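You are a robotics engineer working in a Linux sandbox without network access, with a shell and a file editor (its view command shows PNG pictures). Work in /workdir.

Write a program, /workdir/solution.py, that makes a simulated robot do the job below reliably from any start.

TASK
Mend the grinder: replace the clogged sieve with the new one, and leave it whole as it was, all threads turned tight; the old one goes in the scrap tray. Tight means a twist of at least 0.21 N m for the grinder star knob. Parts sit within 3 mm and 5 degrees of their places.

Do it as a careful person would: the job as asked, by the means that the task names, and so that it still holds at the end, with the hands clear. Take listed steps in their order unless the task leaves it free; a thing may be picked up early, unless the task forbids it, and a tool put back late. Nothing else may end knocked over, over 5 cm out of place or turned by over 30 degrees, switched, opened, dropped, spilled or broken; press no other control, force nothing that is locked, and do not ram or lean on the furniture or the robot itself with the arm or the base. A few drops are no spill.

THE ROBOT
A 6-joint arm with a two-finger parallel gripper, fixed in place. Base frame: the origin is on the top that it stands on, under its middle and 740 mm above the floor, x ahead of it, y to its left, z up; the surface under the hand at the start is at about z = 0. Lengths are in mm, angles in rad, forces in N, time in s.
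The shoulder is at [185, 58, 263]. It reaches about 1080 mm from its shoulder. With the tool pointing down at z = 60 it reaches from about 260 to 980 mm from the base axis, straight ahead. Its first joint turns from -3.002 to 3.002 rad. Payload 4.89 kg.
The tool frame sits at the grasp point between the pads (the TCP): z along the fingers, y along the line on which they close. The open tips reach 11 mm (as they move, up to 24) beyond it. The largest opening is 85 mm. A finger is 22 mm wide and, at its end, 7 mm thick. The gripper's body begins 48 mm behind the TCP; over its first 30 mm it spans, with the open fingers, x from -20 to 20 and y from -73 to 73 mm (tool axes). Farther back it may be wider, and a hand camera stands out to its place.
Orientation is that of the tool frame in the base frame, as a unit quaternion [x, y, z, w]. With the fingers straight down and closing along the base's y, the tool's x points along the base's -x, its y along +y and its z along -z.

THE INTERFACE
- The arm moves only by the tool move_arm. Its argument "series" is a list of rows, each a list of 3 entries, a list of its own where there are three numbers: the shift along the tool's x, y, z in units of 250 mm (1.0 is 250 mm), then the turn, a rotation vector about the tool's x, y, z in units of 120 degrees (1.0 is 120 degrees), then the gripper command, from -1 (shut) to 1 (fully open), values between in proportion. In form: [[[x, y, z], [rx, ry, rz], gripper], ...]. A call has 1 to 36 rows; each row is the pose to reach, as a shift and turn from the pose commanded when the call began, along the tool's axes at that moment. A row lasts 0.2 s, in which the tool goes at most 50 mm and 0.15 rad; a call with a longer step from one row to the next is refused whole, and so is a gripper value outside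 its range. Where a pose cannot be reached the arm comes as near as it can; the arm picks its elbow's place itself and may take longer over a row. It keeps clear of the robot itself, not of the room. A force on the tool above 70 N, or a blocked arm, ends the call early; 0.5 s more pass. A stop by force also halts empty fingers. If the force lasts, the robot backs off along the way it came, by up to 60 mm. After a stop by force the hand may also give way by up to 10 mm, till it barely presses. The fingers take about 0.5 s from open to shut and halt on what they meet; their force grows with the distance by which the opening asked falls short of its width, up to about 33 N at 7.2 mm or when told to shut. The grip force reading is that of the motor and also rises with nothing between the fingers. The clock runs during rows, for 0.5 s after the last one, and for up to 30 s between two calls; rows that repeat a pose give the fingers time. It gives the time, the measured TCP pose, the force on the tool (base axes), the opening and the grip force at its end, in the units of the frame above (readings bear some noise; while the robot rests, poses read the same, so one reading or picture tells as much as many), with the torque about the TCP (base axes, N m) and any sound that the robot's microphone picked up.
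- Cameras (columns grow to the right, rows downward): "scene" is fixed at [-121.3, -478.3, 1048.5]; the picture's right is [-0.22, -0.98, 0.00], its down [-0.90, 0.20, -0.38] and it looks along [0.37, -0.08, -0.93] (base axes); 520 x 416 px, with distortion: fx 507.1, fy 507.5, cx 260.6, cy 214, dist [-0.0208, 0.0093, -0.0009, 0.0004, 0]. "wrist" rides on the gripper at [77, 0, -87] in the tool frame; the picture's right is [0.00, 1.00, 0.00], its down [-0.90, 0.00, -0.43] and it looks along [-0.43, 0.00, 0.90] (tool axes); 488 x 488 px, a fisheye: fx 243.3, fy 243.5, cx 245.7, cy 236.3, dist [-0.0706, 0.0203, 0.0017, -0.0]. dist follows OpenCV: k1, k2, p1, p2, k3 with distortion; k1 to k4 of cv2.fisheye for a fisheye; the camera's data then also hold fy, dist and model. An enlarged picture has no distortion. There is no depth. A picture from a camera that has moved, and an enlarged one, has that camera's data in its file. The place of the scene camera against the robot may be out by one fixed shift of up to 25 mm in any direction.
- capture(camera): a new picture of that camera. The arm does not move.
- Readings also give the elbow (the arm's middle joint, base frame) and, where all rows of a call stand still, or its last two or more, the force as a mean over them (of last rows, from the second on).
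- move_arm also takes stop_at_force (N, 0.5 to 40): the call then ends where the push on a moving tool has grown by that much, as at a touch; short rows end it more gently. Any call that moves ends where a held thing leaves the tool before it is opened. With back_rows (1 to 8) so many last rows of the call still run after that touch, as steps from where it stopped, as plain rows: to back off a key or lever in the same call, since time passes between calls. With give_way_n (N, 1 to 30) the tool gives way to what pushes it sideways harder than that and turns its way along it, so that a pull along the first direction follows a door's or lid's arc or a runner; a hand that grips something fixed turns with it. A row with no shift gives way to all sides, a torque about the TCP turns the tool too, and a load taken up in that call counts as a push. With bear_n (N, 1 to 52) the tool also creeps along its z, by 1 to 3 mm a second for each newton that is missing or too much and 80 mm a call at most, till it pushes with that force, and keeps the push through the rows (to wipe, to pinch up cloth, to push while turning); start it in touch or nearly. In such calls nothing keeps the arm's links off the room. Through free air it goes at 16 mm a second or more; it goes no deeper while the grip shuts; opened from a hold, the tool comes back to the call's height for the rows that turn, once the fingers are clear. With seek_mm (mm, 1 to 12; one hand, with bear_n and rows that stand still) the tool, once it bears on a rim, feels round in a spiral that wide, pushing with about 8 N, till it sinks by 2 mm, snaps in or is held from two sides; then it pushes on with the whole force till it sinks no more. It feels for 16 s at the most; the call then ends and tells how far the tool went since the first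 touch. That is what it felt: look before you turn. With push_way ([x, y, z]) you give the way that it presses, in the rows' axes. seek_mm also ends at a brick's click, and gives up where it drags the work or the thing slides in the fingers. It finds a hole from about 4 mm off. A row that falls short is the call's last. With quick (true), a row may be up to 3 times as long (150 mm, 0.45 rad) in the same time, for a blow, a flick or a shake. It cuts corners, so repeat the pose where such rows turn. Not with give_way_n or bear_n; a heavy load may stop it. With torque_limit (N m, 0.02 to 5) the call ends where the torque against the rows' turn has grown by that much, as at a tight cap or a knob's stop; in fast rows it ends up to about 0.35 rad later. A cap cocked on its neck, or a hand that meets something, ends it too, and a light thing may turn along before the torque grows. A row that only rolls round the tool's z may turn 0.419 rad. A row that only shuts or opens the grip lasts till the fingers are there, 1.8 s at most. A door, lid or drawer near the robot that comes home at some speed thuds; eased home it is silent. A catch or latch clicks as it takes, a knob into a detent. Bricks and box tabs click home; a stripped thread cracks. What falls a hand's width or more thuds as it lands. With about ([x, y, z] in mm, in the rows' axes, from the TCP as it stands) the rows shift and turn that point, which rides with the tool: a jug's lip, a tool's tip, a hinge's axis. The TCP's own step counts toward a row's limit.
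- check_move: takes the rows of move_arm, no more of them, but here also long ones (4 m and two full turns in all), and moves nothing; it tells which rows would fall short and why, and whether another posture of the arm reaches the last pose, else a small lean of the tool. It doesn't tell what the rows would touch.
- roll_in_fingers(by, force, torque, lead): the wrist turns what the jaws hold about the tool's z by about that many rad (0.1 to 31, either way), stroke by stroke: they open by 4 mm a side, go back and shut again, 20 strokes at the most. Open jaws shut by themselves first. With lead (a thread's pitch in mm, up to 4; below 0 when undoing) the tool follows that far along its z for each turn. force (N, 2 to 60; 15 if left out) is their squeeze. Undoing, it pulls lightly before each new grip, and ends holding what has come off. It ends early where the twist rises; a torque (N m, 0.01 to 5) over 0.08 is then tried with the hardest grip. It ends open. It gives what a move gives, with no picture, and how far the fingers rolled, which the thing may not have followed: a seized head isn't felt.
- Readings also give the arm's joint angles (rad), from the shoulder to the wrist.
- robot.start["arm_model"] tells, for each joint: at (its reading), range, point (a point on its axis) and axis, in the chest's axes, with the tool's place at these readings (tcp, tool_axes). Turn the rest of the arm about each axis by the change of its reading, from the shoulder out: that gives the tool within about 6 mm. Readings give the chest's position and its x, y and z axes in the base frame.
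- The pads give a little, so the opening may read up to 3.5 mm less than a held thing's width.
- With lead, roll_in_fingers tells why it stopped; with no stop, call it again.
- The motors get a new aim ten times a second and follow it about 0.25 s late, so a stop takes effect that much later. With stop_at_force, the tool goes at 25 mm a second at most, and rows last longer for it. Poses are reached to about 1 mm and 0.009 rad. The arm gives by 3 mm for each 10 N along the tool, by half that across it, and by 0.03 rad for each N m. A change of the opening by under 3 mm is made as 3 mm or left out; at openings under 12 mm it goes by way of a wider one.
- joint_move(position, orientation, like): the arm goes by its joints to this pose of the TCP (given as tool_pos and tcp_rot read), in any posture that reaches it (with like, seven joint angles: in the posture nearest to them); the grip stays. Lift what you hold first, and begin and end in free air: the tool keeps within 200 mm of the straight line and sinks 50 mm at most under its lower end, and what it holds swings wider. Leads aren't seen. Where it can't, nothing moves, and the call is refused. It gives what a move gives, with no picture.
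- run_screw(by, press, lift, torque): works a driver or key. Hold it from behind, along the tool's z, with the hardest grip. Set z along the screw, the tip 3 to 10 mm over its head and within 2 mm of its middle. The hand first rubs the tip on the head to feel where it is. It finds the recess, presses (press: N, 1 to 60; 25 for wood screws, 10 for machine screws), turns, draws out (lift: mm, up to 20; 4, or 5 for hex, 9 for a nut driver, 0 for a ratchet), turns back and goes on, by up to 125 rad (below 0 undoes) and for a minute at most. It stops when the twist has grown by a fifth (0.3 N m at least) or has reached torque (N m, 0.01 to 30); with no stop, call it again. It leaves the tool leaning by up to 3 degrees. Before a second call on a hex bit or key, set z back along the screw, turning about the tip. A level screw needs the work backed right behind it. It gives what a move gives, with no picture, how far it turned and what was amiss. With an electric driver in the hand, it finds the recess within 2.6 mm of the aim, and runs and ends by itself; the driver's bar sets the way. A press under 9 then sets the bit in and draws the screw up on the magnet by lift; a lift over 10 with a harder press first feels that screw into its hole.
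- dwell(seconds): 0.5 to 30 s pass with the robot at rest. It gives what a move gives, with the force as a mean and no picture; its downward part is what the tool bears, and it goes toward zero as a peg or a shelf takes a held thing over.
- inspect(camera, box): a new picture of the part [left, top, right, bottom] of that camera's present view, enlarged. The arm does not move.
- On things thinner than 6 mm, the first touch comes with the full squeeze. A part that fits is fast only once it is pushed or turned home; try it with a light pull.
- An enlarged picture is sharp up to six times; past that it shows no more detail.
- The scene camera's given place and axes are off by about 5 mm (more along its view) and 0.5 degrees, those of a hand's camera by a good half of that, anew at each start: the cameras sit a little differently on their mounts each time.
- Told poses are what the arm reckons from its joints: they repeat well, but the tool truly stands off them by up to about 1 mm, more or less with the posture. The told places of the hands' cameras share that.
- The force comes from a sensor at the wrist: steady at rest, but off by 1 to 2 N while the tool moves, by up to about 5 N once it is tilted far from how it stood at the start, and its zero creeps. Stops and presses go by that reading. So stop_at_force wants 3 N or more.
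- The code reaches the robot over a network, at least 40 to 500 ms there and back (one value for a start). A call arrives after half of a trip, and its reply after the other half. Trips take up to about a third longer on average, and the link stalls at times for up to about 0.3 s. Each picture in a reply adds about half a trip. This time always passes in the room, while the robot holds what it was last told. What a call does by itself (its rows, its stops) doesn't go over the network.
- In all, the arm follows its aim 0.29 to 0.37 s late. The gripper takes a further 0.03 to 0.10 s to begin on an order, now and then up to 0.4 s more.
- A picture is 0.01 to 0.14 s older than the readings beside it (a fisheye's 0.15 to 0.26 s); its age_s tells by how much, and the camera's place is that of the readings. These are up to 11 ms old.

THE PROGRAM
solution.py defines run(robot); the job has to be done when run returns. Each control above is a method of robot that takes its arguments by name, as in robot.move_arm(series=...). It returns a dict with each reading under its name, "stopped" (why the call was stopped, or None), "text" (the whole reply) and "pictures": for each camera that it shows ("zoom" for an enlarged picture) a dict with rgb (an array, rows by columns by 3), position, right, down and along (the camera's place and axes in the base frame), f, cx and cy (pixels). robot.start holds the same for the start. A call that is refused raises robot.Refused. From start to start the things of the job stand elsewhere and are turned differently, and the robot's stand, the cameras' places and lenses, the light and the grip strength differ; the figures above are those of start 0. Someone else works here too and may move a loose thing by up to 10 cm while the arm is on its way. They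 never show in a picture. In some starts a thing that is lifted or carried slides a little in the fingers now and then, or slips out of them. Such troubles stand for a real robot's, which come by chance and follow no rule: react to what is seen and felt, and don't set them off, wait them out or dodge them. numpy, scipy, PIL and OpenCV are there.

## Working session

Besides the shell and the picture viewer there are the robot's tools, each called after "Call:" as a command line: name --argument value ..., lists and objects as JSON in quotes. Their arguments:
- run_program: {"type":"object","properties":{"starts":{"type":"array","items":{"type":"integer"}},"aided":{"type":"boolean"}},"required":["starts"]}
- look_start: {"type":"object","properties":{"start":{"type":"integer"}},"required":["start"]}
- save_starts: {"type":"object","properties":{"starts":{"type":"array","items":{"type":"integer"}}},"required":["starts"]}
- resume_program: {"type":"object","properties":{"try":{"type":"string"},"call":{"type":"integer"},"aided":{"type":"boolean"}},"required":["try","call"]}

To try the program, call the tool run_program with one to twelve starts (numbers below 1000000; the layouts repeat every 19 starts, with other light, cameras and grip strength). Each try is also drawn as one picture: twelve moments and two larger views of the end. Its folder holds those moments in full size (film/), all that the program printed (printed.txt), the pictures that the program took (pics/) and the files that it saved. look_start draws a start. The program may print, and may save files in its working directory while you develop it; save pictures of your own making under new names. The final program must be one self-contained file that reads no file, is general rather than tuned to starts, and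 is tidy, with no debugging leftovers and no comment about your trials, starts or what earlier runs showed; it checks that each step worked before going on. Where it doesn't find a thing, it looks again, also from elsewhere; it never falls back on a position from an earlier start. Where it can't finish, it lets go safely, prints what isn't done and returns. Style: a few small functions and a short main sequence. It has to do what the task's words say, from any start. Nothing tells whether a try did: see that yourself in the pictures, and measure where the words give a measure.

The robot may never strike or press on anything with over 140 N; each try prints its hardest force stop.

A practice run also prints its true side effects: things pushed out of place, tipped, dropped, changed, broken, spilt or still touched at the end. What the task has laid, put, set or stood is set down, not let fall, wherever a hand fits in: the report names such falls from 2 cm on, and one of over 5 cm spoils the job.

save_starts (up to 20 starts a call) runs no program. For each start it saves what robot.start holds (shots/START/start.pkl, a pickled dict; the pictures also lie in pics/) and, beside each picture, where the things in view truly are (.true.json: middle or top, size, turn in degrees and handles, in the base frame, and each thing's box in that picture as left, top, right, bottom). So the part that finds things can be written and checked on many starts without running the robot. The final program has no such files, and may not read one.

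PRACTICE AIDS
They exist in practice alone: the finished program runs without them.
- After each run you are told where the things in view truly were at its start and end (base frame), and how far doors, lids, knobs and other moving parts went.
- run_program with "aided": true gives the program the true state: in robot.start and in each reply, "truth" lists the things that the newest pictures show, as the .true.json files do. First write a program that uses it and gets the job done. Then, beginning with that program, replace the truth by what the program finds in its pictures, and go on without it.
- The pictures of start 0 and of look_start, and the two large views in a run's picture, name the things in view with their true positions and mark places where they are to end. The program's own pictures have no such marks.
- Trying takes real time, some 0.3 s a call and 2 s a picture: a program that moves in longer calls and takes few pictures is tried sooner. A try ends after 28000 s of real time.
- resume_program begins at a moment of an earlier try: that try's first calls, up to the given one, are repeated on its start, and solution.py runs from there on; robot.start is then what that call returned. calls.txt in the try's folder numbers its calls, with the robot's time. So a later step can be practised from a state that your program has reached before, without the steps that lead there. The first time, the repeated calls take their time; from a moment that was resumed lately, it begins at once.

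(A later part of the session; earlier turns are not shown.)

Call:
run_program --starts '[159,160,161,162,163,164,166,167,168,169,170,171]'

```text
start 159: the program ran to its end; ended at 1975 s after 818 calls; force stops 0; side effects: none; picture: runs/045_start159/film.png
truly, at the start (base frame, mm): new sieve middle [385.0, -624.0, 17.0], turned 53.0 degrees; feed throat middle [203.0, -560.0, 124.0], turned -90.0 degrees; grinder cover middle [218.0, -560.0, 128.0], turned -90.0 degrees; grinder star knob middle [273.0, -560.0, 101.0], turned -90.0 degrees; grinder star knob middle [168.0, -499.0, 101.0], turned -90.0 degrees; grinder star knob middle [168.0, -621.0, 101.0], turned -90.0 degrees; scrap tray top [198.0, -820.0, 4.0], turned -90.0 degrees
truly, at the end (base frame, mm): feed throat middle [203.0, -560.0, 124.0], turned -90.0 degrees; grinder cover middle [218.0, -560.0, 128.0], turned -90.0 degrees; grinder star knob middle [273.0, -560.0, 100.0], turned -91.0 degrees; grinder star knob middle [168.0, -499.0, 100.0], turned -93.0 degrees; grinder star knob middle [168.0, -621.0, 100.0], turned -68.0 degrees; clogged sieve middle [198.0, -821.0, 21.0], turned -84.0 degrees; scrap tray top [198.0, -820.0, 4.0], turned -90.0 degrees; scrap tray middle [198.0, -820.0, 14.0], turned -90.0 degrees; leaflet middle [426.0, -275.0, 133.0], turned -89.0 degrees
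The grinder is mended.
end 1975.1 calls 818 real 822

start 160: the program ran to its end; ended at 1836 s after 809 calls; force stops 0; side effects: none; picture: runs/045_start160/film.png
truly, at the start (base frame, mm): new sieve middle [278.0, -405.0, 17.0], turned 109.0 degrees; feed throat middle [253.0, -610.0, 124.0], turned -90.0 degrees; grinder cover middle [268.0, -610.0, 128.0], turned -90.0 degrees; grinder star knob middle [323.0, -610.0, 101.0], turned -90.0 degrees; grinder star knob middle [218.0, -549.0, 101.0], turned -90.0 degrees; grinder star knob middle [218.0, -671.0, 101.0], turned -90.0 degrees; scrap tray top [248.0, -870.0, 4.0], turned -90.0 degrees
truly, at the end (base frame, mm): feed throat middle [253.0, -611.0, 124.0], turned -91.0 degrees; grinder cover middle [268.0, -610.0, 128.0], turned -90.0 degrees; grinder star knob middle [323.0, -610.0, 100.0], turned -40.0 degrees; grinder star knob middle [218.0, -549.0, 100.0], turned -8.0 degrees; grinder star knob middle [218.0, -671.0, 100.0], turned 9.0 degrees; clogged sieve middle [246.0, -874.0, 21.0], turned -91.0 degrees; scrap tray top [248.0, -870.0, 4.0], turned -90.0 degrees; scrap tray middle [248.0, -870.0, 14.0], turned -90.0 degrees; leaflet middle [542.0, -397.0, 133.0], turned -89.0 degrees
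The grinder is mended.
end 1836.2 calls 809 real 762

start 161: the program ran to its end; ended at 1842 s after 804 calls; force stops 0; side effects: none; picture: runs/045_start161/film.png
truly, at the start (base frame, mm): new sieve middle [441.0, -191.0, 17.0], turned 76.0 degrees; grinder cover middle [621.0, -242.0, 128.0], turned -45.0 degrees; grinder star knob middle [660.0, -203.0, 101.0], turned -45.0 degrees; grinder star knob middle [543.0, -234.0, 101.0], turned -45.0 degrees; grinder star knob middle [628.0, -320.0, 101.0], turned -45.0 degrees; scrap tray top [791.0, -440.0, 4.0], turned -45.0 degrees
truly, at the end (base frame, mm): feed throat middle [611.0, -253.0, 124.0], turned -45.0 degrees; grinder cover middle [621.0, -241.0, 128.0], turned -45.0 degrees; grinder star knob middle [660.0, -203.0, 100.0], turned 12.0 degrees; grinder star knob middle [543.0, -234.0, 100.0], turned -51.0 degrees; grinder star knob middle [628.0, -320.0, 100.0], turned -18.0 degrees; clogged sieve middle [791.0, -442.0, 21.0], turned -45.0 degrees; scrap tray top [791.0, -440.0, 4.0], turned -45.0 degrees; scrap tray middle [791.0, -440.0, 14.0], turned -45.0 degrees
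The grinder is mended.
end 1842.4 calls 804 real 787

start 162: the program ran to its end; ended at 1999 s after 900 calls; force stops 0; side effects: none; picture: runs/045_start162/film.png
truly, at the start (base frame, mm): new sieve middle [307.0, -420.0, 17.0], turned -101.0 degrees; feed throat middle [253.0, -560.0, 124.0], turned -90.0 degrees; grinder cover middle [268.0, -560.0, 128.0], turned -90.0 degrees; grinder star knob middle [323.0, -560.0, 101.0], turned -90.0 degrees; grinder star knob middle [218.0, -499.0, 101.0], turned -90.0 degrees; grinder star knob middle [218.0, -621.0, 101.0], turned -90.0 degrees; scrap tray top [248.0, -820.0, 4.0], turned -90.0 degrees; leaflet middle [501.0, -293.0, 133.0], turned -96.0 degrees
truly, at the end (base frame, mm): feed throat middle [253.0, -560.0, 124.0], turned -88.0 degrees; grinder cover middle [268.0, -560.0, 128.0], turned -90.0 degrees; grinder star knob middle [323.0, -560.0, 100.0], turned -90.0 degrees; grinder star knob middle [218.0, -499.0, 100.0], turned -87.0 degrees; grinder star knob middle [218.0, -621.0, 100.0], turned -94.0 degrees; clogged sieve middle [247.0, -821.0, 21.0], turned -90.0 degrees; scrap tray top [248.0, -820.0, 4.0], turned -90.0 degrees; scrap tray middle [248.0, -820.0, 14.0], turned -90.0 degrees; leaflet middle [501.0, -293.0, 133.0], turned -96.0 degrees
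1051 #511 pick the feed throat is not in the fingers
The grinder is mended.
end 1999.1 calls 900 real 878

start 163: the program ran to its end; ended at 1913 s after 808 calls; force stops 0; side effects: none; picture: runs/045_start163/film.png
truly, at the start (base frame, mm): new sieve middle [394.0, -642.0, 17.0], turned 118.0 degrees; feed throat middle [203.0, -560.0, 124.0], turned -90.0 degrees; grinder cover middle [218.0, -560.0, 128.0], turned -90.0 degrees; grinder star knob middle [273.0, -560.0, 101.0], turned -90.0 degrees; grinder star knob middle [168.0, -499.0, 101.0], turned -90.0 degrees; grinder star knob middle [168.0, -621.0, 101.0], turned -90.0 degrees; scrap tray top [198.0, -820.0, 4.0], turned -90.0 degrees; leaflet middle [430.0, -226.0, 133.0], turned -78.0 degrees
truly, at the end (base frame, mm): feed throat middle [203.0, -560.0, 124.0], turned -91.0 degrees; grinder cover middle [218.0, -560.0, 128.0], turned -90.0 degrees; grinder star knob middle [273.0, -560.0, 100.0], turned -74.0 degrees; grinder star knob middle [168.0, -499.0, 100.0], turned -88.0 degrees; grinder star knob middle [168.0, -621.0, 100.0], turned -39.0 degrees; clogged sieve middle [197.0, -822.0, 21.0], turned -90.0 degrees; scrap tray top [198.0, -820.0, 4.0], turned -90.0 degrees; scrap tray middle [198.0, -820.0, 14.0], turned -90.0 degrees
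The grinder is mended.
end 1913.3 calls 808 real 824

start 164: the program ran to its end; ended at 1990 s after 806 calls; force stops 0; side effects: none; picture: runs/045_start164/film.png
truly, at the start (base frame, mm): new sieve middle [424.0, -346.0, 17.0], turned 0.0 degrees; feed throat middle [540.0, -252.0, 124.0], turned -45.0 degrees; grinder cover middle [550.0, -242.0, 128.0], turned -45.0 degrees; grinder star knob middle [589.0, -203.0, 101.0], turned -45.0 degrees; grinder star knob middle [472.0, -234.0, 101.0], turned -45.0 degrees; grinder star knob middle [558.0, -320.0, 101.0], turned -45.0 degrees; scrap tray top [720.0, -440.0, 4.0], turned -45.0 degrees; leaflet middle [401.0, 119.0, 133.0], turned -39.0 degrees
truly, at the end (base frame, mm): feed throat middle [539.0, -252.0, 124.0], turned -47.0 degrees; grinder cover middle [550.0, -242.0, 128.0], turned -45.0 degrees; grinder star knob middle [589.0, -203.0, 100.0], turned -24.0 degrees; grinder star knob middle [472.0, -234.0, 100.0], turned -51.0 degrees; grinder star knob middle [558.0, -320.0, 100.0], turned 76.0 degrees; clogged sieve middle [721.0, -441.0, 21.0], turned -45.0 degrees; scrap tray top [720.0, -440.0, 4.0], turned -45.0 degrees; scrap tray middle [720.0, -440.0, 14.0], turned -45.0 degrees
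286 #117 carry stopped in row 17: the held thing left the tool; the command
The grinder is mended.
end 1990.3 calls 806 real 853

start 166: the program ran to its end; ended at 1858 s after 815 calls; force stops 0; side effects: none; picture: runs/045_start166/film.png
truly, at the start (base frame, mm): new sieve middle [506.0, -494.0, 17.0], turned 96.0 degrees; feed throat middle [540.0, -252.0, 124.0], turned -45.0 degrees; grinder cover middle [550.0, -242.0, 128.0], turned -45.0 degrees; grinder star knob middle [589.0, -203.0, 101.0], turned -45.0 degrees; grinder star knob middle [472.0, -234.0, 101.0], turned -45.0 degrees; grinder star knob middle [558.0, -320.0, 101.0], turned -45.0 degrees; scrap tray top [720.0, -440.0, 4.0], turned -45.0 degrees; scrap tray middle [720.0, -440.0, 14.0], turned -45.0 degrees
truly, at the end (base frame, mm): feed throat middle [540.0, -253.0, 124.0], turned -45.0 degrees; grinder cover middle [551.0, -242.0, 128.0], turned -45.0 degrees; grinder star knob middle [589.0, -203.0, 100.0], turned -53.0 degrees; grinder star knob middle [472.0, -234.0, 100.0], turned 40.0 degrees; grinder star knob middle [558.0, -320.0, 100.0], turned -66.0 degrees; clogged sieve middle [718.0, -439.0, 21.0], turned -51.0 degrees; scrap tray top [720.0, -440.0, 4.0], turned -45.0 degrees; scrap tray middle [720.0, -440.0, 14.0], turned -45.0 degrees; leaflet middle [512.0, 117.0, 133.0], turned -39.0 degrees
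The grinder is mended.
end 1857.5 calls 815 real 790

start 167: the program ran to its end; ended at 2074 s after 879 calls; force stops 0; side effects: none; picture: runs/045_start167/film.png
truly, at the start (base frame, mm): new sieve middle [809.0, -212.0, 17.0], turned -12.0 degrees; feed throat middle [590.0, -253.0, 124.0], turned -180.0 degrees; grinder cover middle [590.0, -268.0, 128.0], turned -180.0 degrees; grinder star knob middle [590.0, -323.0, 101.0], turned -180.0 degrees; grinder star knob middle [651.0, -218.0, 101.0], turned -180.0 degrees; grinder star knob middle [529.0, -218.0, 101.0], turned -180.0 degrees; scrap tray top [330.0, -248.0, 4.0], turned -180.0 degrees; scrap tray middle [330.0, -248.0, 14.0], turned -180.0 degrees
truly, at the end (base frame, mm): feed throat middle [590.0, -253.0, 124.0], turned 180.0 degrees; grinder cover middle [590.0, -267.0, 128.0], turned -180.0 degrees; grinder star knob middle [590.0, -323.0, 100.0], turned 89.0 degrees; grinder star knob middle [651.0, -218.0, 100.0], turned -151.0 degrees; grinder star knob middle [529.0, -218.0, 100.0], turned -147.0 degrees; clogged sieve middle [327.0, -246.0, 21.0], turned -179.0 degrees; scrap tray top [330.0, -248.0, 4.0], turned -180.0 degrees; scrap tray middle [330.0, -248.0, 14.0], turned -180.0 degrees
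The grinder is mended.
end 2073.6 calls 879 real 916

start 168: the program ran to its end; ended at 2086 s after 875 calls; force stops 0; side effects: none; picture: runs/045_start168/film.png
truly, at the start (base frame, mm): new sieve middle [398.0, -606.0, 17.0], turned 155.0 degrees; grinder cover middle [218.0, -560.0, 128.0], turned -90.0 degrees; grinder star knob middle [273.0, -560.0, 101.0], turned -90.0 degrees; grinder star knob middle [168.0, -499.0, 101.0], turned -90.0 degrees; grinder star knob middle [168.0, -621.0, 101.0], turned -90.0 degrees; scrap tray top [198.0, -820.0, 4.0], turned -90.0 degrees; leaflet middle [365.0, -243.0, 133.0], turned -75.0 degrees
truly, at the end (base frame, mm): feed throat middle [203.0, -561.0, 124.0], turned -93.0 degrees; grinder cover middle [218.0, -560.0, 128.0], turned -90.0 degrees; grinder star knob middle [273.0, -560.0, 100.0], turned -20.0 degrees; grinder star knob middle [168.0, -499.0, 100.0], turned -64.0 degrees; grinder star knob middle [168.0, -621.0, 100.0], turned 22.0 degrees; clogged sieve middle [197.0, -821.0, 21.0], turned -90.0 degrees; scrap tray top [198.0, -820.0, 4.0], turned -90.0 degrees; scrap tray middle [198.0, -820.0, 14.0], turned -90.0 degrees; leaflet middle [365.0, -243.0, 133.0], turned -75.0 degrees
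The grinder is mended.
end 2085.8 calls 875 real 881

start 169: the program ran to its end; ended at 1929 s after 811 calls; force stops 0; side effects: none; picture: runs/045_start169/film.png
truly, at the start (base frame, mm): new sieve middle [839.0, -120.0, 17.0], turned 130.0 degrees; feed throat middle [590.0, -253.0, 124.0], turned -180.0 degrees; grinder cover middle [590.0, -268.0, 128.0], turned -180.0 degrees; grinder star knob middle [590.0, -323.0, 101.0], turned -180.0 degrees; grinder star knob middle [651.0, -218.0, 101.0], turned -180.0 degrees; grinder star knob middle [529.0, -218.0, 101.0], turned -180.0 degrees; scrap tray top [330.0, -248.0, 4.0], turned -180.0 degrees
truly, at the end (base frame, mm): feed throat middle [591.0, -253.0, 124.0], turned -179.0 degrees; grinder cover middle [590.0, -268.0, 128.0], turned -180.0 degrees; grinder star knob middle [590.0, -323.0, 100.0], turned -143.0 degrees; grinder star knob middle [651.0, -218.0, 100.0], turned -14.0 degrees; grinder star knob middle [529.0, -218.0, 100.0], turned -21.0 degrees; clogged sieve middle [329.0, -246.0, 21.0], turned 180.0 degrees; scrap tray top [330.0, -248.0, 4.0], turned -180.0 degrees; scrap tray middle [330.0, -248.0, 14.0], turned -180.0 degrees
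The grinder is mended.
end 1928.5 calls 811 real 821

start 170: the program ran to its end; ended at 2179 s after 825 calls; force stops 0; side effects: none; picture: runs/045_start170/film.png
truly, at the start (base frame, mm): new sieve middle [465.0, -290.0, 17.0], turned 121.0 degrees; grinder cover middle [621.0, -242.0, 128.0], turned -45.0 degrees; grinder star knob middle [660.0, -203.0, 101.0], turned -45.0 degrees; grinder star knob middle [543.0, -234.0, 101.0], turned -45.0 degrees; grinder star knob middle [628.0, -320.0, 101.0], turned -45.0 degrees; scrap tray top [791.0, -440.0, 4.0], turned -45.0 degrees; leaflet middle [537.0, 117.0, 133.0], turned -43.0 degrees
truly, at the end (base frame, mm): feed throat middle [611.0, -252.0, 124.0], turned -46.0 degrees; grinder cover middle [621.0, -241.0, 128.0], turned -45.0 degrees; grinder star knob middle [660.0, -203.0, 100.0], turned -52.0 degrees; grinder star knob middle [543.0, -234.0, 100.0], turned -42.0 degrees; grinder star knob middle [628.0, -320.0, 100.0], turned -7.0 degrees; clogged sieve middle [791.0, -443.0, 21.0], turned -45.0 degrees; scrap tray top [791.0, -440.0, 4.0], turned -45.0 degrees; scrap tray middle [791.0, -440.0, 14.0], turned -45.0 degrees; leaflet middle [537.0, 117.0, 133.0], turned -43.0 degrees
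The grinder is mended.
end 2178.8 calls 825 real 889

start 171: the program ran to its end; ended at 1887 s after 820 calls; force stops 0; side effects: none; picture: runs/045_start171/film.png
truly, at the start (base frame, mm): new sieve middle [400.0, -652.0, 17.0], turned 114.0 degrees; grinder cover middle [268.0, -610.0, 128.0], turned -90.0 degrees; grinder star knob middle [323.0, -610.0, 101.0], turned -90.0 degrees; grinder star knob middle [218.0, -549.0, 101.0], turned -90.0 degrees; grinder star knob middle [218.0, -671.0, 101.0], turned -90.0 degrees; scrap tray top [248.0, -870.0, 4.0], turned -90.0 degrees; leaflet middle [474.0, -296.0, 133.0], turned -97.0 degrees
truly, at the end (base frame, mm): feed throat middle [253.0, -611.0, 124.0], turned -90.0 degrees; grinder cover middle [268.0, -611.0, 128.0], turned -90.0 degrees; grinder star knob middle [323.0, -610.0, 100.0], turned -97.0 degrees; grinder star knob middle [218.0, -549.0, 100.0], turned 52.0 degrees; grinder star knob middle [218.0, -671.0, 100.0], turned -126.0 degrees; clogged sieve middle [246.0, -872.0, 21.0], turned -90.0 degrees; scrap tray top [248.0, -870.0, 4.0], turned -90.0 degrees; scrap tray middle [248.0, -870.0, 14.0], turned -90.0 degrees
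The grinder is mended.
end 1887.0 calls 820 real 835
```

```bash
cd /workdir; for s in 159 160 161 162 163 164 166 167 168 169 170 171; do echo "$s: $(grep twists runs/045_start$s/log.txt | sed 's/.*twists //; s/, / /g' | tr '\n' ' ')"; done; grep -il crack runs/045*/log.txt; grep -h "> hunt\|> tip" runs/045*/log.txt | cut -c1-100 | grep -v "new sieve@.*82.0"
```

```text
159: [1 13 18 20 26 26 33 35 25] [0 33 35 43] [0 22 25 43] 
160: [0 28 17 17 20 42 38] [1 33 24 13 14 -4 32 25 33 35 50] [1 34 20] 
161: [0 43] [1 19 20 28 24 28 30 31 44] [1 22 42 40] 
162: [-1 14 7 16 35 32] [-1 35 35 50] [0 30 39 18] 
163: [1 25 19 17 2 20 44] [2 39 40 27] [1 7 31 33 42 45] 
164: [-2 41] [-1 21 13 5 7 8 25 37 45] [-2 28 24 26 20 22 50] 
166: [2 23 48] [3 28 28 33 39 47] [2 8 33 26 43 41] 
167: [1 13 12 9 23 26 28 37 43 33] [1 41 37] [2 38 46] 
168: [-2 38 32] [-1 24 28 35 32] [-3 17 27 23 14 10 8 31 33 42] 
169: [-3 26 25 37 35] [-2 10 24 26 17 24 31 42] [-2 25 18 18 30 20 19 54] 
170: [2 18 17 15 2 25 52] [1 22 26 23 25 28 42 37] [-1 31 45] 
171: [1 39 35] [2 17 33 35 42 39] [-1 17 21 16 4 15 19 27 28 27 37 35] 
 1078.3   > hunt  feed throat@<104.5 -589.1 2.0 y-50.0 l0.0>
  292.9   > hunt  star knob 1@<400.3 -193.9 2.0 y-89.7 l0.0>
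```

Call:
run_program --starts '[172,173,174,175,176,177,178,179,180,181,182,183]'

```text
start 172: the program ran to its end; ended at 1839 s after 810 calls; force stops 0; side effects: none; picture: runs/046_start172/film.png
truly, at the start (base frame, mm): new sieve middle [475.0, -111.0, 17.0], turned -14.0 degrees; grinder cover middle [621.0, -242.0, 128.0], turned -45.0 degrees; grinder star knob middle [660.0, -203.0, 101.0], turned -45.0 degrees; grinder star knob middle [543.0, -234.0, 101.0], turned -45.0 degrees; grinder star knob middle [628.0, -320.0, 101.0], turned -45.0 degrees; scrap tray top [791.0, -440.0, 4.0], turned -45.0 degrees; leaflet middle [618.0, 113.0, 133.0], turned -42.0 degrees
truly, at the end (base frame, mm): feed throat middle [611.0, -253.0, 124.0], turned -45.0 degrees; grinder cover middle [621.0, -242.0, 128.0], turned -45.0 degrees; grinder star knob middle [660.0, -203.0, 100.0], turned 148.0 degrees; grinder star knob middle [543.0, -234.0, 100.0], turned -56.0 degrees; grinder star knob middle [628.0, -320.0, 100.0], turned -54.0 degrees; clogged sieve middle [791.0, -441.0, 21.0], turned -45.0 degrees; scrap tray top [791.0, -440.0, 4.0], turned -45.0 degrees; scrap tray middle [791.0, -440.0, 14.0], turned -45.0 degrees; leaflet middle [618.0, 113.0, 133.0], turned -42.0 degrees
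The grinder is mended.
end 1839.0 calls 810 real 795

start 173: the program ran to its end; ended at 1868 s after 817 calls; force stops 0; side effects: none; picture: runs/046_start173/film.png
truly, at the start (base frame, mm): new sieve middle [481.0, 88.0, 17.0], turned -158.0 degrees; feed throat middle [610.0, 153.0, 124.0], turned 0.0 degrees; grinder cover middle [610.0, 168.0, 128.0], turned 0.0 degrees; grinder star knob middle [610.0, 223.0, 101.0], turned 0.0 degrees; grinder star knob middle [549.0, 118.0, 101.0], turned 0.0 degrees; grinder star knob middle [671.0, 118.0, 101.0], turned 0.0 degrees; scrap tray top [870.0, 148.0, 4.0], turned 0.0 degrees; scrap tray middle [870.0, 148.0, 14.0], turned 0.0 degrees; leaflet middle [353.0, 369.0, 133.0], turned -1.0 degrees
truly, at the end (base frame, mm): feed throat middle [610.0, 154.0, 124.0], turned -4.0 degrees; grinder cover middle [610.0, 168.0, 128.0], turned 0.0 degrees; grinder star knob middle [610.0, 223.0, 100.0], turned 48.0 degrees; grinder star knob middle [549.0, 118.0, 100.0], turned 32.0 degrees; grinder star knob middle [671.0, 118.0, 100.0], turned 165.0 degrees; clogged sieve middle [872.0, 146.0, 21.0], turned 0.0 degrees; scrap tray top [870.0, 148.0, 4.0], turned 0.0 degrees; scrap tray middle [870.0, 148.0, 14.0], turned 0.0 degrees; leaflet middle [353.0, 369.0, 133.0], turned -1.0 degrees
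The grinder is mended.
end 1867.8 calls 817 real 799

start 174: the program ran to its end; ended at 1816 s after 837 calls; force stops 0; side effects: none; picture: runs/046_start174/film.png
truly, at the start (base frame, mm): new sieve middle [256.0, -263.0, 17.0], turned 65.0 degrees; feed throat middle [203.0, -510.0, 124.0], turned -90.0 degrees; grinder cover middle [218.0, -510.0, 128.0], turned -90.0 degrees; grinder star knob middle [273.0, -510.0, 101.0], turned -90.0 degrees; grinder star knob middle [168.0, -449.0, 101.0], turned -90.0 degrees; grinder star knob middle [168.0, -571.0, 101.0], turned -90.0 degrees; scrap tray top [198.0, -770.0, 4.0], turned -90.0 degrees; leaflet middle [464.0, -193.0, 133.0], turned -81.0 degrees
truly, at the end (base frame, mm): feed throat middle [203.0, -510.0, 124.0], turned -90.0 degrees; grinder cover middle [218.0, -510.0, 128.0], turned -90.0 degrees; grinder star knob middle [273.0, -510.0, 100.0], turned -69.0 degrees; grinder star knob middle [168.0, -449.0, 100.0], turned -5.0 degrees; grinder star knob middle [168.0, -571.0, 100.0], turned 17.0 degrees; clogged sieve middle [197.0, -772.0, 21.0], turned -91.0 degrees; scrap tray top [198.0, -770.0, 4.0], turned -90.0 degrees; scrap tray middle [198.0, -770.0, 14.0], turned -90.0 degrees
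The grinder is mended.
end 1815.5 calls 837 real 811

start 175: the program ran to its end; ended at 2216 s after 888 calls; force stops 0; side effects: none; picture: runs/046_start175/film.png
truly, at the start (base frame, mm): new sieve middle [221.0, -400.0, 17.0], turned 174.0 degrees; feed throat middle [253.0, -610.0, 124.0], turned -90.0 degrees; grinder cover middle [268.0, -610.0, 128.0], turned -90.0 degrees; grinder star knob middle [323.0, -610.0, 101.0], turned -90.0 degrees; grinder star knob middle [218.0, -549.0, 101.0], turned -90.0 degrees; grinder star knob middle [218.0, -671.0, 101.0], turned -90.0 degrees; scrap tray top [248.0, -870.0, 4.0], turned -90.0 degrees
truly, at the end (base frame, mm): feed throat middle [252.0, -610.0, 124.0], turned -90.0 degrees; grinder cover middle [268.0, -611.0, 128.0], turned -90.0 degrees; grinder star knob middle [323.0, -610.0, 100.0], turned -97.0 degrees; grinder star knob middle [218.0, -549.0, 100.0], turned -88.0 degrees; grinder star knob middle [218.0, -671.0, 100.0], turned -86.0 degrees; clogged sieve middle [244.0, -870.0, 21.0], turned -90.0 degrees; scrap tray top [248.0, -871.0, 4.0], turned -90.0 degrees; scrap tray middle [248.0, -871.0, 14.0], turned -90.0 degrees
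The grinder is mended.
end 2215.9 calls 888 real 940

start 176: the program ran to its end; ended at 1978 s after 813 calls; force stops 0; side effects: none; picture: runs/046_start176/film.png
truly, at the start (base frame, mm): new sieve middle [292.0, -298.0, 17.0], turned -119.0 degrees; feed throat middle [253.0, -610.0, 124.0], turned -90.0 degrees; grinder cover middle [268.0, -610.0, 128.0], turned -90.0 degrees; grinder star knob middle [323.0, -610.0, 101.0], turned -90.0 degrees; grinder star knob middle [218.0, -549.0, 101.0], turned -90.0 degrees; grinder star knob middle [218.0, -671.0, 101.0], turned -90.0 degrees; scrap tray top [248.0, -870.0, 4.0], turned -90.0 degrees; leaflet middle [513.0, -439.0, 133.0], turned -90.0 degrees
truly, at the end (base frame, mm): feed throat middle [253.0, -610.0, 124.0], turned -90.0 degrees; grinder cover middle [268.0, -611.0, 128.0], turned -90.0 degrees; grinder star knob middle [323.0, -610.0, 100.0], turned -100.0 degrees; grinder star knob middle [218.0, -549.0, 100.0], turned -94.0 degrees; grinder star knob middle [218.0, -671.0, 100.0], turned -115.0 degrees; clogged sieve middle [248.0, -872.0, 21.0], turned -90.0 degrees; scrap tray top [248.0, -870.0, 4.0], turned -90.0 degrees; leaflet middle [513.0, -439.0, 133.0], turned -90.0 degrees; scrap tray middle [248.0, -870.0, 14.0], turned -90.0 degrees
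The grinder is mended.
end 1977.4 calls 813 real 831

start 177: the program ran to its end; ended at 1960 s after 785 calls; force stops 0; side effects: none; picture: runs/046_start177/film.png
truly, at the start (base frame, mm): new sieve middle [234.0, -371.0, 17.0], turned -105.0 degrees; feed throat middle [540.0, -323.0, 124.0], turned -45.0 degrees; grinder cover middle [550.0, -312.0, 128.0], turned -45.0 degrees; grinder star knob middle [589.0, -274.0, 101.0], turned -45.0 degrees; grinder star knob middle [472.0, -305.0, 101.0], turned -45.0 degrees; grinder star knob middle [558.0, -391.0, 101.0], turned -45.0 degrees; scrap tray top [720.0, -510.0, 4.0], turned -45.0 degrees; leaflet middle [521.0, 44.0, 133.0], turned -45.0 degrees
truly, at the end (base frame, mm): feed throat middle [540.0, -323.0, 124.0], turned -45.0 degrees; grinder cover middle [551.0, -313.0, 128.0], turned -45.0 degrees; grinder star knob middle [589.0, -274.0, 100.0], turned -4.0 degrees; grinder star knob middle [472.0, -305.0, 100.0], turned -5.0 degrees; grinder star knob middle [558.0, -391.0, 100.0], turned 86.0 degrees; clogged sieve middle [720.0, -509.0, 21.0], turned -45.0 degrees; scrap tray top [720.0, -511.0, 4.0], turned -45.0 degrees; scrap tray middle [720.0, -511.0, 14.0], turned -45.0 degrees; leaflet middle [521.0, 44.0, 133.0], turned -45.0 degrees
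The grinder is mended.
end 1960.0 calls 785 real 840

start 178: the program ran to its end; ended at 2177 s after 953 calls; force stops 0; side effects: none; picture: runs/046_start178/film.png
truly, at the start (base frame, mm): new sieve middle [385.0, -624.0, 17.0], turned 53.0 degrees; feed throat middle [203.0, -560.0, 124.0], turned -90.0 degrees; grinder cover middle [218.0, -560.0, 128.0], turned -90.0 degrees; grinder star knob middle [273.0, -560.0, 101.0], turned -90.0 degrees; grinder star knob middle [168.0, -499.0, 101.0], turned -90.0 degrees; grinder star knob middle [168.0, -621.0, 101.0], turned -90.0 degrees; scrap tray top [198.0, -820.0, 4.0], turned -90.0 degrees; leaflet middle [426.0, -275.0, 133.0], turned -89.0 degrees
truly, at the end (base frame, mm): feed throat middle [202.0, -560.0, 124.0], turned -91.0 degrees; grinder cover middle [218.0, -559.0, 128.0], turned -90.0 degrees; grinder star knob middle [273.0, -560.0, 100.0], turned 102.0 degrees; grinder star knob middle [168.0, -499.0, 100.0], turned -119.0 degrees; grinder star knob middle [168.0, -621.0, 100.0], turned 21.0 degrees; clogged sieve middle [197.0, -819.0, 21.0], turned -90.0 degrees; scrap tray top [198.0, -820.0, 4.0], turned -90.0 degrees; scrap tray middle [198.0, -820.0, 14.0], turned -90.0 degrees; leaflet middle [426.0, -275.0, 133.0], turned -89.0 degrees
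1745 #789 pick the star knob 3 is not in the fingers
The grinder is mended.
end 2176.5 calls 953 real 984

start 179: the program ran to its end; ended at 1885 s after 834 calls; force stops 0; side effects: none; picture: runs/046_start179/film.png
truly, at the start (base frame, mm): new sieve middle [279.0, -405.0, 17.0], turned 109.0 degrees; feed throat middle [253.0, -610.0, 124.0], turned -90.0 degrees; grinder cover middle [268.0, -610.0, 128.0], turned -90.0 degrees; grinder star knob middle [323.0, -610.0, 101.0], turned -90.0 degrees; grinder star knob middle [218.0, -549.0, 101.0], turned -90.0 degrees; grinder star knob middle [218.0, -671.0, 101.0], turned -90.0 degrees; scrap tray top [248.0, -870.0, 4.0], turned -90.0 degrees
truly, at the end (base frame, mm): feed throat middle [253.0, -610.0, 124.0], turned -90.0 degrees; grinder cover middle [268.0, -610.0, 128.0], turned -90.0 degrees; grinder star knob middle [323.0, -610.0, 100.0], turned -25.0 degrees; grinder star knob middle [218.0, -549.0, 100.0], turned -16.0 degrees; grinder star knob middle [218.0, -671.0, 100.0], turned -10.0 degrees; clogged sieve middle [248.0, -869.0, 21.0], turned -90.0 degrees; scrap tray top [248.0, -870.0, 4.0], turned -90.0 degrees; scrap tray middle [248.0, -870.0, 14.0], turned -90.0 degrees; leaflet middle [542.0, -397.0, 133.0], turned -89.0 degrees
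The grinder is mended.
end 1884.9 calls 833 real 800

start 180: the program ran to its end; ended at 1953 s after 905 calls; force stops 0; side effects: none; picture: runs/046_start180/film.png
truly, at the start (base frame, mm): new sieve middle [441.0, -191.0, 17.0], turned 76.0 degrees; grinder cover middle [621.0, -242.0, 128.0], turned -45.0 degrees; grinder star knob middle [660.0, -203.0, 101.0], turned -45.0 degrees; grinder star knob middle [543.0, -234.0, 101.0], turned -45.0 degrees; grinder star knob middle [628.0, -320.0, 101.0], turned -45.0 degrees; scrap tray top [791.0, -440.0, 4.0], turned -45.0 degrees
truly, at the end (base frame, mm): feed throat middle [610.0, -252.0, 124.0], turned -46.0 degrees; grinder cover middle [621.0, -242.0, 128.0], turned -45.0 degrees; grinder star knob middle [660.0, -203.0, 100.0], turned 14.0 degrees; grinder star knob middle [543.0, -234.0, 100.0], turned 3.0 degrees; grinder star knob middle [628.0, -320.0, 100.0], turned 20.0 degrees; clogged sieve middle [790.0, -441.0, 21.0], turned -45.0 degrees; scrap tray top [791.0, -440.0, 4.0], turned -45.0 degrees; scrap tray middle [791.0, -440.0, 14.0], turned -45.0 degrees
999 #501 pick the feed throat is not in the fingers
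The grinder is mended.
end 1952.5 calls 905 real 883

start 181: the program ran to its end; ended at 1940 s after 792 calls; force stops 0; side effects: none; picture: runs/046_start181/film.png
truly, at the start (base frame, mm): new sieve middle [307.0, -420.0, 17.0], turned -101.0 degrees; grinder cover middle [268.0, -560.0, 128.0], turned -90.0 degrees; grinder star knob middle [323.0, -560.0, 101.0], turned -90.0 degrees; grinder star knob middle [218.0, -499.0, 101.0], turned -90.0 degrees; grinder star knob middle [218.0, -621.0, 101.0], turned -90.0 degrees; scrap tray top [248.0, -820.0, 4.0], turned -90.0 degrees
truly, at the end (base frame, mm): feed throat middle [253.0, -561.0, 124.0], turned -91.0 degrees; grinder cover middle [269.0, -560.0, 128.0], turned -90.0 degrees; grinder star knob middle [323.0, -560.0, 100.0], turned 96.0 degrees; grinder star knob middle [218.0, -499.0, 100.0], turned -73.0 degrees; grinder star knob middle [218.0, -621.0, 100.0], turned -83.0 degrees; clogged sieve middle [248.0, -822.0, 21.0], turned -90.0 degrees; scrap tray top [248.0, -820.0, 4.0], turned -90.0 degrees; scrap tray middle [248.0, -820.0, 14.0], turned -90.0 degrees; leaflet middle [501.0, -293.0, 133.0], turned -96.0 degrees
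The grinder is mended.
end 1939.9 calls 792 real 818

start 182: the program ran to its end; ended at 2188 s after 854 calls; force stops 0; side effects: none; picture: runs/046_start182/film.png
truly, at the start (base frame, mm): new sieve middle [394.0, -642.0, 17.0], turned 118.0 degrees; feed throat middle [203.0, -560.0, 124.0], turned -90.0 degrees; grinder cover middle [218.0, -560.0, 128.0], turned -90.0 degrees; grinder star knob middle [273.0, -560.0, 101.0], turned -90.0 degrees; grinder star knob middle [168.0, -499.0, 101.0], turned -90.0 degrees; grinder star knob middle [168.0, -621.0, 101.0], turned -90.0 degrees; scrap tray top [198.0, -820.0, 4.0], turned -90.0 degrees; leaflet middle [430.0, -226.0, 133.0], turned -78.0 degrees; test strip box middle [528.0, 320.0, 50.0], turned -83.0 degrees
truly, at the end (base frame, mm): feed throat middle [203.0, -561.0, 124.0], turned -90.0 degrees; grinder cover middle [219.0, -560.0, 128.0], turned -90.0 degrees; grinder star knob middle [273.0, -560.0, 100.0], turned -33.0 degrees; grinder star knob middle [168.0, -499.0, 100.0], turned -27.0 degrees; grinder star knob middle [168.0, -621.0, 100.0], turned 30.0 degrees; clogged sieve middle [198.0, -823.0, 21.0], turned -90.0 degrees; scrap tray top [198.0, -820.0, 4.0], turned -90.0 degrees; scrap tray middle [198.0, -820.0, 14.0], turned -90.0 degrees
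The grinder is mended.
end 2187.9 calls 854 real 900

start 183: the program ran to its end; ended at 2109 s after 887 calls; force stops 0; side effects: none; picture: runs/046_start183/film.png
truly, at the start (base frame, mm): new sieve middle [424.0, -346.0, 17.0], turned 0.0 degrees; grinder cover middle [550.0, -242.0, 128.0], turned -45.0 degrees; grinder star knob middle [589.0, -203.0, 101.0], turned -45.0 degrees; grinder star knob middle [472.0, -234.0, 101.0], turned -45.0 degrees; grinder star knob middle [558.0, -320.0, 101.0], turned -45.0 degrees; scrap tray top [720.0, -440.0, 4.0], turned -45.0 degrees
truly, at the end (base frame, mm): feed throat middle [540.0, -253.0, 124.0], turned -44.0 degrees; grinder cover middle [551.0, -242.0, 128.0], turned -45.0 degrees; grinder star knob middle [589.0, -203.0, 100.0], turned 14.0 degrees; grinder star knob middle [472.0, -234.0, 100.0], turned 40.0 degrees; grinder star knob middle [558.0, -320.0, 100.0], turned -36.0 degrees; clogged sieve middle [720.0, -441.0, 21.0], turned -51.0 degrees; scrap tray top [720.0, -440.0, 4.0], turned -45.0 degrees; scrap tray middle [720.0, -440.0, 14.0], turned -45.0 degrees
899 #370 pick stopped in row 1: the held thing left the tool; the commande
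1185 #534 carry stopped in row 7: the held thing left the tool; the commande
The grinder is mended.
end 2108.8 calls 887 real 933
```

```bash
cd /workdir; ls; wc -l dev/main.py solution.py; cmp dev/main.py dev/main_v4.py && echo same; python3 -m pyflakes dev/main.py; awk 'length>120' dev/main.py | wc -l
```

```text
__pycache__
dev
pics
runs
shots
solution.py
start0
  1304 dev/main.py
  1424 solution.py
  2728 total
same
0
python3.13: No module named pyflakes
```

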